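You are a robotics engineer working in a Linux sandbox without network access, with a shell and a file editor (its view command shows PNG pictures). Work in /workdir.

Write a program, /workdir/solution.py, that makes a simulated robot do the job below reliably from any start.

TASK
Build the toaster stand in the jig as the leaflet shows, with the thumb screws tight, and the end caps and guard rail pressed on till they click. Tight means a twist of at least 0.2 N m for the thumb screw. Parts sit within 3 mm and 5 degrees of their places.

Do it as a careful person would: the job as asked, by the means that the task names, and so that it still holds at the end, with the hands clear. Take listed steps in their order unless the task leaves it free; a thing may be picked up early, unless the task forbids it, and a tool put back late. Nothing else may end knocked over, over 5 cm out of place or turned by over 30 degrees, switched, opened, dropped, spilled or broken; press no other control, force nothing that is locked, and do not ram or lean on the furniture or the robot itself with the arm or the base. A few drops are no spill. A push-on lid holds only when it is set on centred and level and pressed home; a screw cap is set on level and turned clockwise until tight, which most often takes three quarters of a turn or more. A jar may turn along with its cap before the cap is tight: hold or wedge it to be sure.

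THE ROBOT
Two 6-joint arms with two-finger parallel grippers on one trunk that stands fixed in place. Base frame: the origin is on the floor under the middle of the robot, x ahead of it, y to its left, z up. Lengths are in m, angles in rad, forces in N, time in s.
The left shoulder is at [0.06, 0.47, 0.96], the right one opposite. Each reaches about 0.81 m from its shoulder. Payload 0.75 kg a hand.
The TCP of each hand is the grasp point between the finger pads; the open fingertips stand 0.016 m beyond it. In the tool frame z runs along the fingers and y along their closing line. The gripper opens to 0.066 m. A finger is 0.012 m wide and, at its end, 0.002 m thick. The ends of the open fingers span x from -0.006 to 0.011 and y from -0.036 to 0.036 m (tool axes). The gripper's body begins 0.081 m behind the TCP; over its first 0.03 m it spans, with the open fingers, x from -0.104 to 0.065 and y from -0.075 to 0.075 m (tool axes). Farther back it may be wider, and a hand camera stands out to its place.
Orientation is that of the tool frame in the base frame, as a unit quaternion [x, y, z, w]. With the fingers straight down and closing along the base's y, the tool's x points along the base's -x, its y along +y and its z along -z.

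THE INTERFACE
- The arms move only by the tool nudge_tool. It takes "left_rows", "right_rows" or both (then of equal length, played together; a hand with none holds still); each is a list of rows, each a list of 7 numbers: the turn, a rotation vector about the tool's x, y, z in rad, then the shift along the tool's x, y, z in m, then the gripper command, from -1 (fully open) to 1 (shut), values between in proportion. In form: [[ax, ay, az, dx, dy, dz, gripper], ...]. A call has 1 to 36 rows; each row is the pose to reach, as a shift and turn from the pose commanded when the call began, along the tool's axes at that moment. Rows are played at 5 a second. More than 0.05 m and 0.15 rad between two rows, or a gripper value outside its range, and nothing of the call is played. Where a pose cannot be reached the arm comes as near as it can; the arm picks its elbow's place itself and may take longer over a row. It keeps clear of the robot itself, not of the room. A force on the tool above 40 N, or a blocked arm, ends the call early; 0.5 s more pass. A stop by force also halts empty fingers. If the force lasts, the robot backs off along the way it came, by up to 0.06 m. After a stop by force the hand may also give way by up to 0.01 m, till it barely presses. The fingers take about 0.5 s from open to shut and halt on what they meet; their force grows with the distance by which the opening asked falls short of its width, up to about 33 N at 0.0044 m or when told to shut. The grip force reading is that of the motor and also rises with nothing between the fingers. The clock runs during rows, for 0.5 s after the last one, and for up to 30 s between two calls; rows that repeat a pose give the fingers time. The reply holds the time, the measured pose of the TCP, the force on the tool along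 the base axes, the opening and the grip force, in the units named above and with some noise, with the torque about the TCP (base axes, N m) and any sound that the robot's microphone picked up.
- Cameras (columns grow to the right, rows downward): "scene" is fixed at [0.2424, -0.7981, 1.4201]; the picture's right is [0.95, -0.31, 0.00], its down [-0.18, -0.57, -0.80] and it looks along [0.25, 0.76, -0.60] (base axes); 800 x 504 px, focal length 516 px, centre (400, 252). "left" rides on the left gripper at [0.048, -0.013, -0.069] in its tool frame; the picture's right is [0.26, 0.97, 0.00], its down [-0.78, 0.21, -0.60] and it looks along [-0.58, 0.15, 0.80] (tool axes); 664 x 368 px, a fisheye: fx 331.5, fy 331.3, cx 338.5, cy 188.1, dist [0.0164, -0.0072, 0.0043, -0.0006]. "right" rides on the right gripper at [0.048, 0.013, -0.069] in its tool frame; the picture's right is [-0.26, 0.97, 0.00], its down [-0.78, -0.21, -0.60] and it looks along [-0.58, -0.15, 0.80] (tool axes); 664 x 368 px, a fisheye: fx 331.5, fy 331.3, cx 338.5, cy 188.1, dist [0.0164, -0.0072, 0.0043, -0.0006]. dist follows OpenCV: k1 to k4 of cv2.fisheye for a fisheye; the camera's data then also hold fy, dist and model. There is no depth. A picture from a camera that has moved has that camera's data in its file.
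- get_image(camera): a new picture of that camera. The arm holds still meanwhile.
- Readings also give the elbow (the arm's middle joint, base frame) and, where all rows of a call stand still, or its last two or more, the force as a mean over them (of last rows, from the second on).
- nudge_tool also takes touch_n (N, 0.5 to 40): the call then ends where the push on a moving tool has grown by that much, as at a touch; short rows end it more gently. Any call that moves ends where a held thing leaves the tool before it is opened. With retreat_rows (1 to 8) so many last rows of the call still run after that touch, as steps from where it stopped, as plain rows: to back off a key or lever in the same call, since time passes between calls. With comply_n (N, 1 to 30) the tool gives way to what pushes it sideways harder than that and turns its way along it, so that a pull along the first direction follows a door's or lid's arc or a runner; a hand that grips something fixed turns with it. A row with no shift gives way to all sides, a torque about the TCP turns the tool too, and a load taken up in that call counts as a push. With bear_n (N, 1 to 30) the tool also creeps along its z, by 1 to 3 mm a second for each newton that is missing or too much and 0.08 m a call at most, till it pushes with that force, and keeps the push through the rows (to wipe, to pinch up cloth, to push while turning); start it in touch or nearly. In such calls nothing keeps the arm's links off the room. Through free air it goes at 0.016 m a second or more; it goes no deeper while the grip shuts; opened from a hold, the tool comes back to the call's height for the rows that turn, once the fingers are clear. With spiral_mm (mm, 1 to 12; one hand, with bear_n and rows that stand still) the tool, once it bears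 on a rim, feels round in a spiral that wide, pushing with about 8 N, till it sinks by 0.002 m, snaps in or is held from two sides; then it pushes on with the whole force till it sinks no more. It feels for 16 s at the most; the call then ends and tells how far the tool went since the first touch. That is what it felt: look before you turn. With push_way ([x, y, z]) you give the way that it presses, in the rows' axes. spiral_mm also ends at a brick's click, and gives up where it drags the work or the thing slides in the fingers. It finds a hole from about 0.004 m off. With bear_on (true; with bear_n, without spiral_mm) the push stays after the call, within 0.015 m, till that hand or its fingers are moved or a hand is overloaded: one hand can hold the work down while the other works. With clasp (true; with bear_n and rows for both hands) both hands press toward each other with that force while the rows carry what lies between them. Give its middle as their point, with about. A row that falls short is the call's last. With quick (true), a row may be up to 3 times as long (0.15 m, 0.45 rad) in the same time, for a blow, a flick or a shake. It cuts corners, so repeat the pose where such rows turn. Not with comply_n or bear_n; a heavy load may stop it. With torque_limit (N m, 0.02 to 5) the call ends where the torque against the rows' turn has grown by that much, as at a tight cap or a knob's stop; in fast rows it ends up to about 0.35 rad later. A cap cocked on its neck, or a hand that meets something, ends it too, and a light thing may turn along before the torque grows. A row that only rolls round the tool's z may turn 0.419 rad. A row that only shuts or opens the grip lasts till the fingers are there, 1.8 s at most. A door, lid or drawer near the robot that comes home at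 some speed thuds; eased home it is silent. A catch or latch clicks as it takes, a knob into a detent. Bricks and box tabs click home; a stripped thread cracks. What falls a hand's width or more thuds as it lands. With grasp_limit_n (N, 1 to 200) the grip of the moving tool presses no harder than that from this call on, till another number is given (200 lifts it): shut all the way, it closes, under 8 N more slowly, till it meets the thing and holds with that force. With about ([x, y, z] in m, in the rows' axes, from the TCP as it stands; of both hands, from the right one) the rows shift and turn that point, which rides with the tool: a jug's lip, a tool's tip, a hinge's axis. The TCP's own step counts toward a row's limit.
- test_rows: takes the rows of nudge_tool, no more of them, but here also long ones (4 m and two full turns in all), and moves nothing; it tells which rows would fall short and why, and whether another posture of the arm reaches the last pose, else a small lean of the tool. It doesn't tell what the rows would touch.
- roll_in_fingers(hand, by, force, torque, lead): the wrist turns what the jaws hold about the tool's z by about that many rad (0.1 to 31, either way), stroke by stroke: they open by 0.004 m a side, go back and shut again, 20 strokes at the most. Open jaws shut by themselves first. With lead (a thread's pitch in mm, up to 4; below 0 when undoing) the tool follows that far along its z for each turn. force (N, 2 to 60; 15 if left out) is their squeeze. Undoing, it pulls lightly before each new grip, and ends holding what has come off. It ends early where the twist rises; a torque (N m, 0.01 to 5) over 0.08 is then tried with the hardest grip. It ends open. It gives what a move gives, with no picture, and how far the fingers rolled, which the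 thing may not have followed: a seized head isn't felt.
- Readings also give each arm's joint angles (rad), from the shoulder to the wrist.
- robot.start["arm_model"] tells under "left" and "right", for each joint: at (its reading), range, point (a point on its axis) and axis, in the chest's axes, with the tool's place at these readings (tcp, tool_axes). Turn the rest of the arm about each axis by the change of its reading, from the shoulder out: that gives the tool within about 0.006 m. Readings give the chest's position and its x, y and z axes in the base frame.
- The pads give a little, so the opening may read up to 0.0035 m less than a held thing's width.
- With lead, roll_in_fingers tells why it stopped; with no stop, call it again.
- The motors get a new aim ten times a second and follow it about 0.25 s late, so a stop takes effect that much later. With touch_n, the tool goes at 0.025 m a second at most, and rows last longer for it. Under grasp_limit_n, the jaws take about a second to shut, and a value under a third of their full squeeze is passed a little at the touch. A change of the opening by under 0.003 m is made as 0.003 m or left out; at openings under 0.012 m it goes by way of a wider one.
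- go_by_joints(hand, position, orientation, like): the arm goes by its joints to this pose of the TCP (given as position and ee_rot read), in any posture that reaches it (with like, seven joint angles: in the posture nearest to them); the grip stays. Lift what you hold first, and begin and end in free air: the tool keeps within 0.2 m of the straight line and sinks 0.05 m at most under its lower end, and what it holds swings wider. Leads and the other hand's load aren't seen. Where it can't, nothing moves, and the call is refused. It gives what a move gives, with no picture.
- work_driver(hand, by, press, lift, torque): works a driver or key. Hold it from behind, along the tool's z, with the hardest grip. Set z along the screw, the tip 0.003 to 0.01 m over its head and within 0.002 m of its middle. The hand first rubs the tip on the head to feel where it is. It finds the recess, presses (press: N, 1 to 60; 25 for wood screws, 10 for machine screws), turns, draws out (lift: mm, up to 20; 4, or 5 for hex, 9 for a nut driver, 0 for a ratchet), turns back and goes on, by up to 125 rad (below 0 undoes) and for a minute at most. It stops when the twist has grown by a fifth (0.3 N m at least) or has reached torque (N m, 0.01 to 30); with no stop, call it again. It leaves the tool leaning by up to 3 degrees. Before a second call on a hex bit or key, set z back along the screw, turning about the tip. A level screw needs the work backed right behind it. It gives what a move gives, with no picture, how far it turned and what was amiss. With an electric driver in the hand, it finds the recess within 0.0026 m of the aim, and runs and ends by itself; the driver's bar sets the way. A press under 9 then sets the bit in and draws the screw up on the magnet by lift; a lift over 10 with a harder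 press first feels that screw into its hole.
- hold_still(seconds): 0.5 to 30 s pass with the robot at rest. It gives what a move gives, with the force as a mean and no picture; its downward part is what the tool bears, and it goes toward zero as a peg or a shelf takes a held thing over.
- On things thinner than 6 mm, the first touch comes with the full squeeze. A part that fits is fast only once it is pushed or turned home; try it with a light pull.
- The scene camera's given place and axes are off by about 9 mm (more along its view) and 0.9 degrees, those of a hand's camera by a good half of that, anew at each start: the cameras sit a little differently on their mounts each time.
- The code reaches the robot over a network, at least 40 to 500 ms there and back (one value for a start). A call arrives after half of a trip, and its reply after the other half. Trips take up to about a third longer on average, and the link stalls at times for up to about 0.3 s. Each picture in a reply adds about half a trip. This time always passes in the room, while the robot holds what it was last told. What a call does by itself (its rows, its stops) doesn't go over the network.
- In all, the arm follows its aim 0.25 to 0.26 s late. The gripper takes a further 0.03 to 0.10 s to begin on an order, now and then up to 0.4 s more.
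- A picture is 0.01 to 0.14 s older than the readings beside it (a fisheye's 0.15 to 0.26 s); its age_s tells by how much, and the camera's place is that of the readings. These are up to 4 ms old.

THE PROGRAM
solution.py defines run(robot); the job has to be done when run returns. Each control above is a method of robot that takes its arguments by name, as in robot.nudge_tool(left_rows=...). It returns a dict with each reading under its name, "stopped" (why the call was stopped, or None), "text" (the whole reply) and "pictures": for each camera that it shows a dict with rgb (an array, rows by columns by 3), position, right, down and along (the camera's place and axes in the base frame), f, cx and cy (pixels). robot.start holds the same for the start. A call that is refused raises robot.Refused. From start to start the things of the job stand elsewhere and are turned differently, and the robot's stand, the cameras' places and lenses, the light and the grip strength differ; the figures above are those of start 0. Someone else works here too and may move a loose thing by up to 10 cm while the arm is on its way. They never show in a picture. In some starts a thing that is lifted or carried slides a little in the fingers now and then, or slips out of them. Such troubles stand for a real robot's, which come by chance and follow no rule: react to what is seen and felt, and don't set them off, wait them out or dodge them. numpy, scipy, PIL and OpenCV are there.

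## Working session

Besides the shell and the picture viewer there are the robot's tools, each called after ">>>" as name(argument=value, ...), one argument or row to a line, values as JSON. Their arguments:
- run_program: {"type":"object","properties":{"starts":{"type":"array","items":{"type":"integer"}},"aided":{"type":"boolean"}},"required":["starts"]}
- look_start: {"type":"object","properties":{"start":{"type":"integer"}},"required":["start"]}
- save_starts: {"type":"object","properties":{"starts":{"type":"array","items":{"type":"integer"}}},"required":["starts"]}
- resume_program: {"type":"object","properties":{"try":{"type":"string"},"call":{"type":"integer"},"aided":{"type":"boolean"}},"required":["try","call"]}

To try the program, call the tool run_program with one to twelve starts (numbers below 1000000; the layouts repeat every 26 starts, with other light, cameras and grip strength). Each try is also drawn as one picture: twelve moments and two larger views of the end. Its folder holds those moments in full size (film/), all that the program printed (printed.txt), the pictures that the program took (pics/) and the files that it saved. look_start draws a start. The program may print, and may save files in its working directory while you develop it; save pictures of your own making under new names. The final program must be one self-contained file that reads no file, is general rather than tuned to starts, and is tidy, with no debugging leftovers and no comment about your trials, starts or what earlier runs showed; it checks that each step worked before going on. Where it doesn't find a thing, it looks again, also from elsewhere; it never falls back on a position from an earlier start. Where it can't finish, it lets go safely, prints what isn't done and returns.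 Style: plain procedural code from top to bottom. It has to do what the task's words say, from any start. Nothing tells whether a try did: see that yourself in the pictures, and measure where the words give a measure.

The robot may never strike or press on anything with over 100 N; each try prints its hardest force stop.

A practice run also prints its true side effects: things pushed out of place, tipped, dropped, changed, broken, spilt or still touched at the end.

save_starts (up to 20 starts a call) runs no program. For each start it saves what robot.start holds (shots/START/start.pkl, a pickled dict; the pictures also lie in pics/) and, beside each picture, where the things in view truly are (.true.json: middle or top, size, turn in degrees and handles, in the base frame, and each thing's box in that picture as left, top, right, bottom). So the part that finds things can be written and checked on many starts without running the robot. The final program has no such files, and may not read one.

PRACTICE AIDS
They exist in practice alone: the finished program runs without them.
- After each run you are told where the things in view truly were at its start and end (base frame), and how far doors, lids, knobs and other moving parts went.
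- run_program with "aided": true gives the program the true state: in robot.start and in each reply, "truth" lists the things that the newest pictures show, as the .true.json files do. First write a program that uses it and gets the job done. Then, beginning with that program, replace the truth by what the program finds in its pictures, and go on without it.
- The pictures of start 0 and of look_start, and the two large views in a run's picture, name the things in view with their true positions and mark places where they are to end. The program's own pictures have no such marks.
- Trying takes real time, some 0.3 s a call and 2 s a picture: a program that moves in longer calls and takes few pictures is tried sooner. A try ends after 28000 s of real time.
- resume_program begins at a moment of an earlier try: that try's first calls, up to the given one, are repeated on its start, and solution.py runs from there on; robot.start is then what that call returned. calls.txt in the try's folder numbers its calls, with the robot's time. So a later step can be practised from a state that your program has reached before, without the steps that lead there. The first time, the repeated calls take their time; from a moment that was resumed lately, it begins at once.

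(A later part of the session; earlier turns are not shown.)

View /workdir/v/c.png

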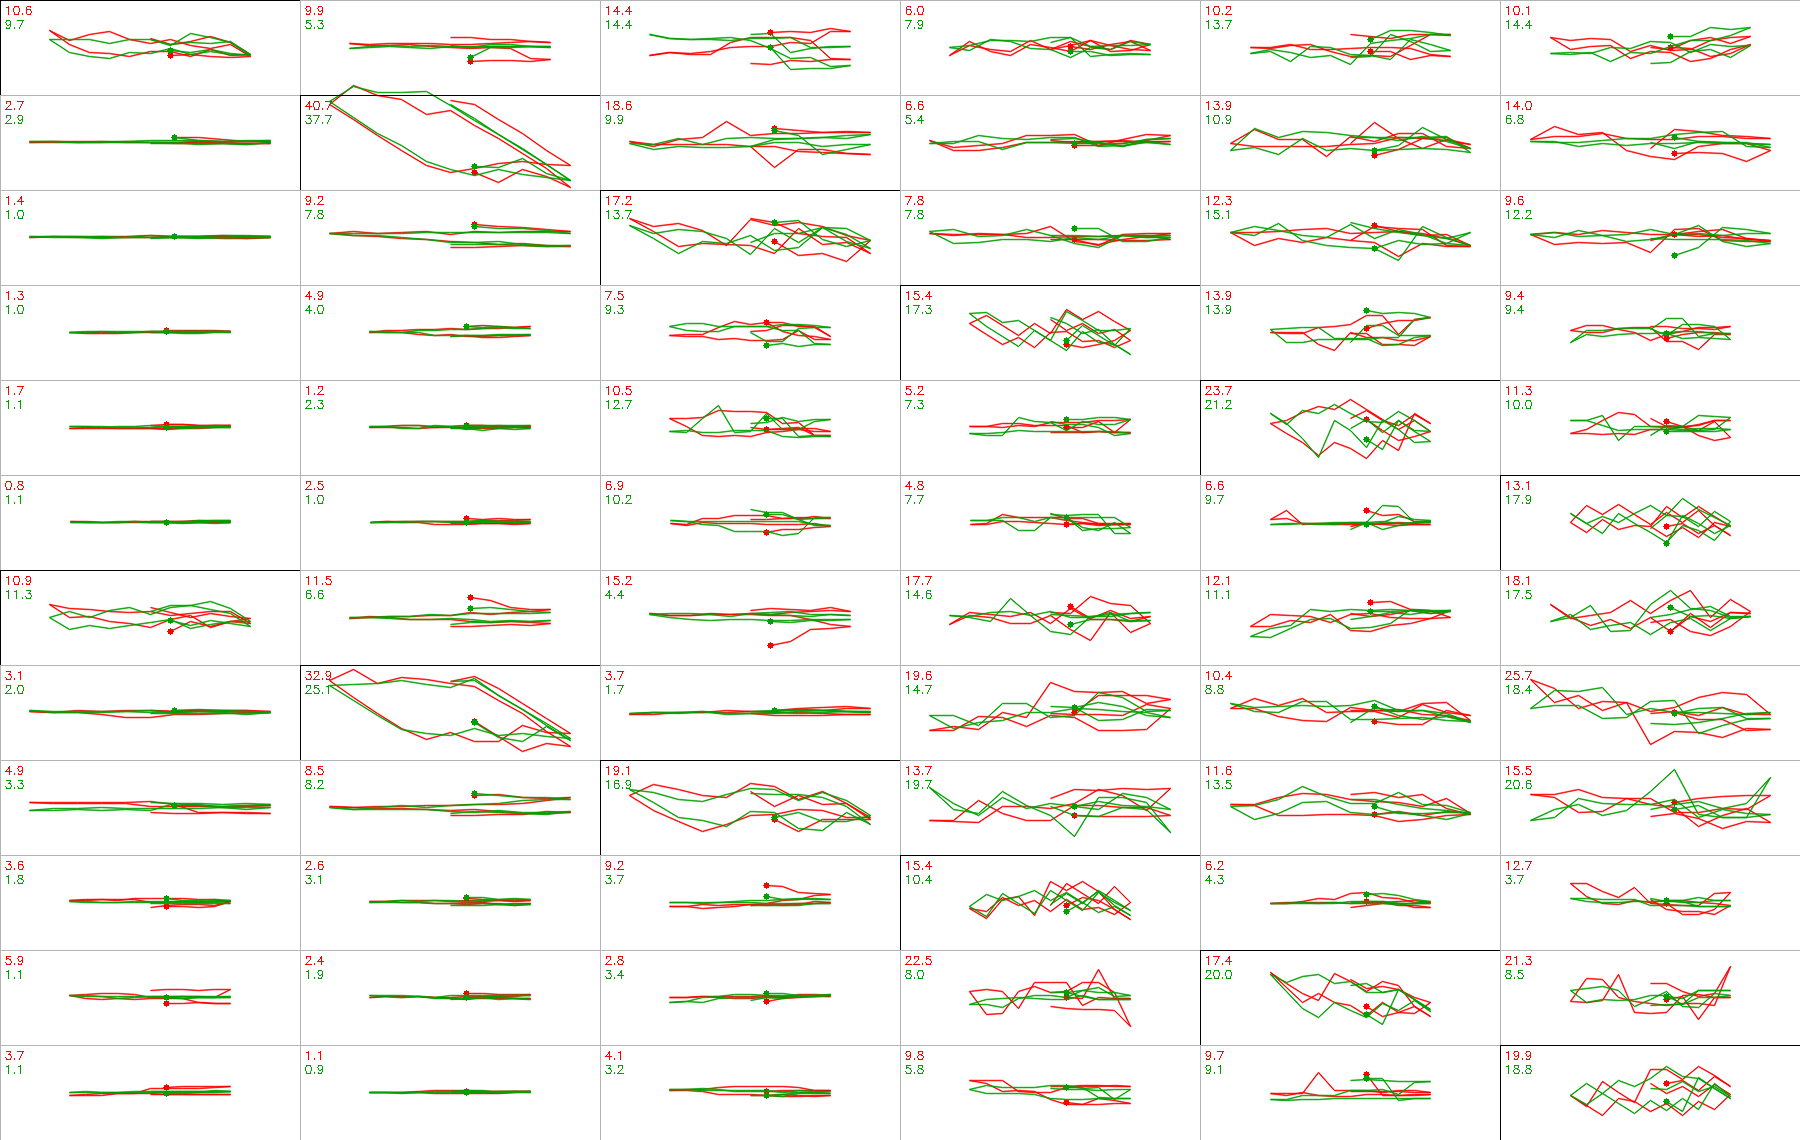

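```bash
cd /workdir
cat > t6.py <<'E'
import cv2,numpy as np,pickle
ims=[]
for s in (0,2,3,5,7,9,12,16,19,22,24,26):
    d=pickle.load(open(f'shots/{s}/start.pkl','rb'))
    im=np.asarray(d['pictures']['right' if s%2 else 'left']['rgb'])
    ims.append(im[:,:,::-1])
cv2.imwrite('v/c.png',np.vstack([np.hstack(ims[i:i+3]) for i in range(0,12,3)]))
E
python t6.py
```

```text
(no output)
```

View /workdir/v/c.png

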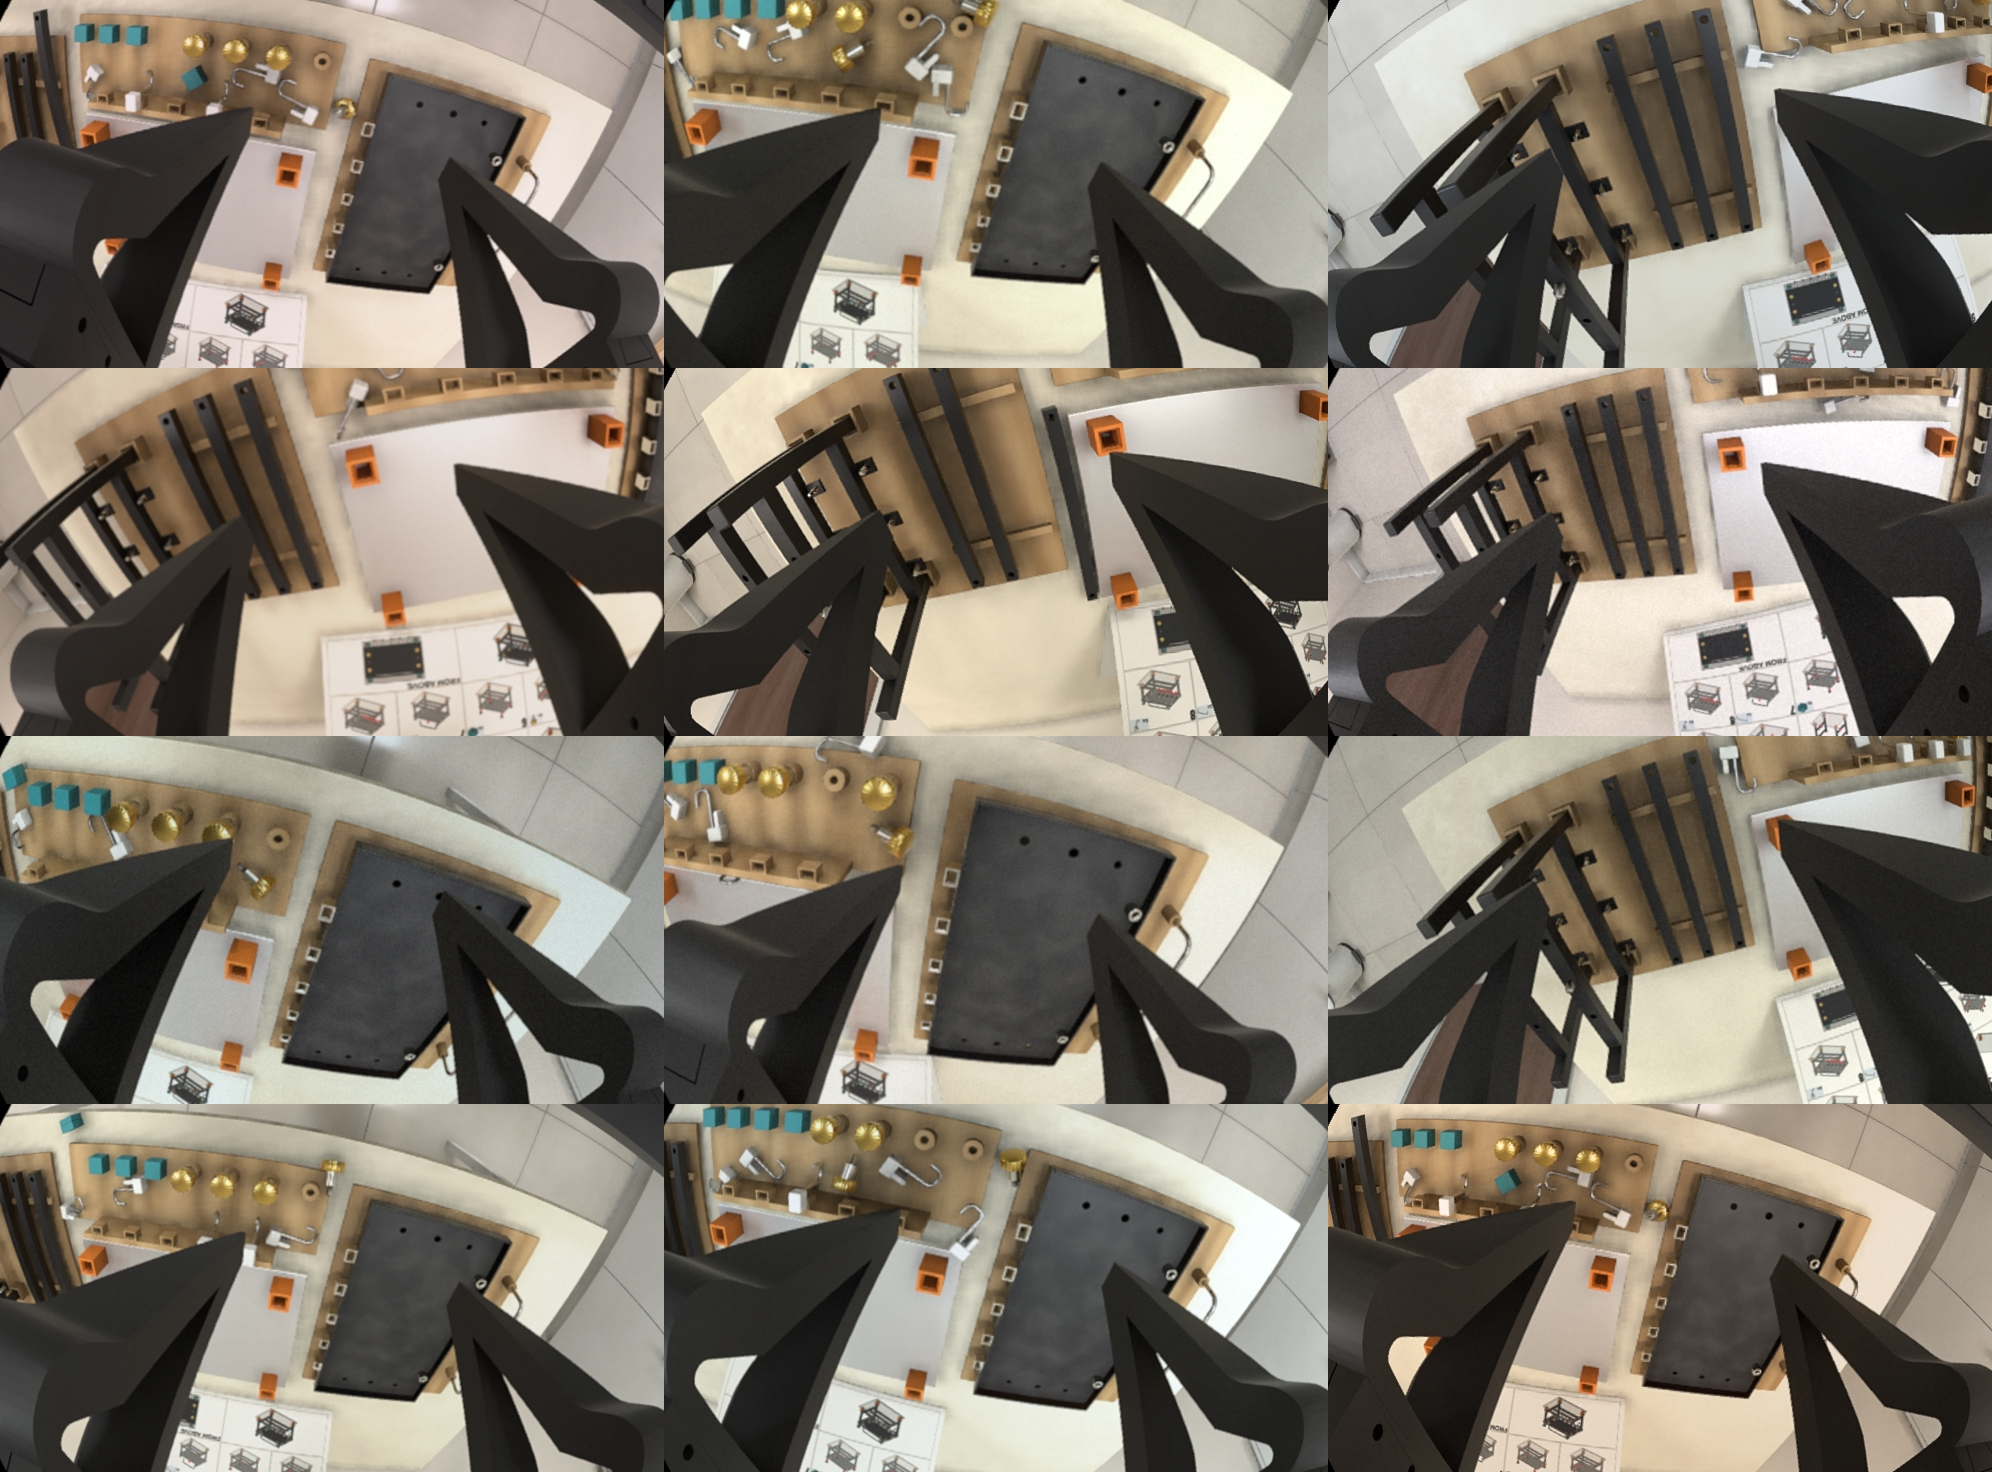

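```bash
cd /workdir; cat > t6.py <<'E'
import cv2,numpy as np,pickle
ims=[]
def masks(rgb):
    im=cv2.GaussianBlur(rgb.astype(np.float32),(0,0),1.0)
    lg=np.log(im+8);v=im.mean(-1)
    rg,gb=lg[...,0]-lg[...,1],lg[...,1]-lg[...,2]
    pale=(v>np.percentile(v,60))&(np.hypot(rg,gb)<.22)
    rg=rg-np.median(rg[pale]);gb=gb-np.median(gb[pale])
    out=(im*.35).astype(np.uint8)
    out[(rg>.45)&(gb>.35)]=(255,128,0)
    out[(rg<-.25)]=(0,255,255)
    out[(gb>.55+1.0*np.maximum(rg-.15,0))&(rg<.35)&(rg>-.1)]=(255,255,0)
    return out,rg,gb,v
for s in (0,2,3,5,7,9,12,16,19,22,24,26):
    d=pickle.load(open(f'shots/{s}/start.pkl','rb'))
    im=np.asarray(d['pictures']['right' if s%2 else 'left']['rgb'])
    ims.append(masks(im)[0][:,:,::-1])
H=np.zeros((368,664))
for s in range(28):
    d=pickle.load(open(f'shots/{s}/start.pkl','rb'))
    _,rg,gb,v=masks(np.asarray(d['pictures']['left']['rgb']));m=v>45
    H+=np.histogram2d(-gb[m]*200+300,rg[m]*250+300,(368,664),((0,368),(0,664)))[0]
H=cv2.applyColorMap((np.log1p(H)*25).clip(0,255).astype(np.uint8),cv2.COLORMAP_JET)
for k in range(-4,6): cv2.line(H,(300+k*50,0),(300+k*50,367),(255,255,255) if k==0 else (90,90,90));cv2.line(H,(0,300-k*40),(663,300-k*40),(255,255,255) if k==0 else (90,90,90))
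ims[-1]=H
cv2.imwrite('v/c.png',np.vstack([np.hstack(ims[i:i+3]) for i in range(0,12,3)]))
E
python t6.py
```

```text
(no output)
```

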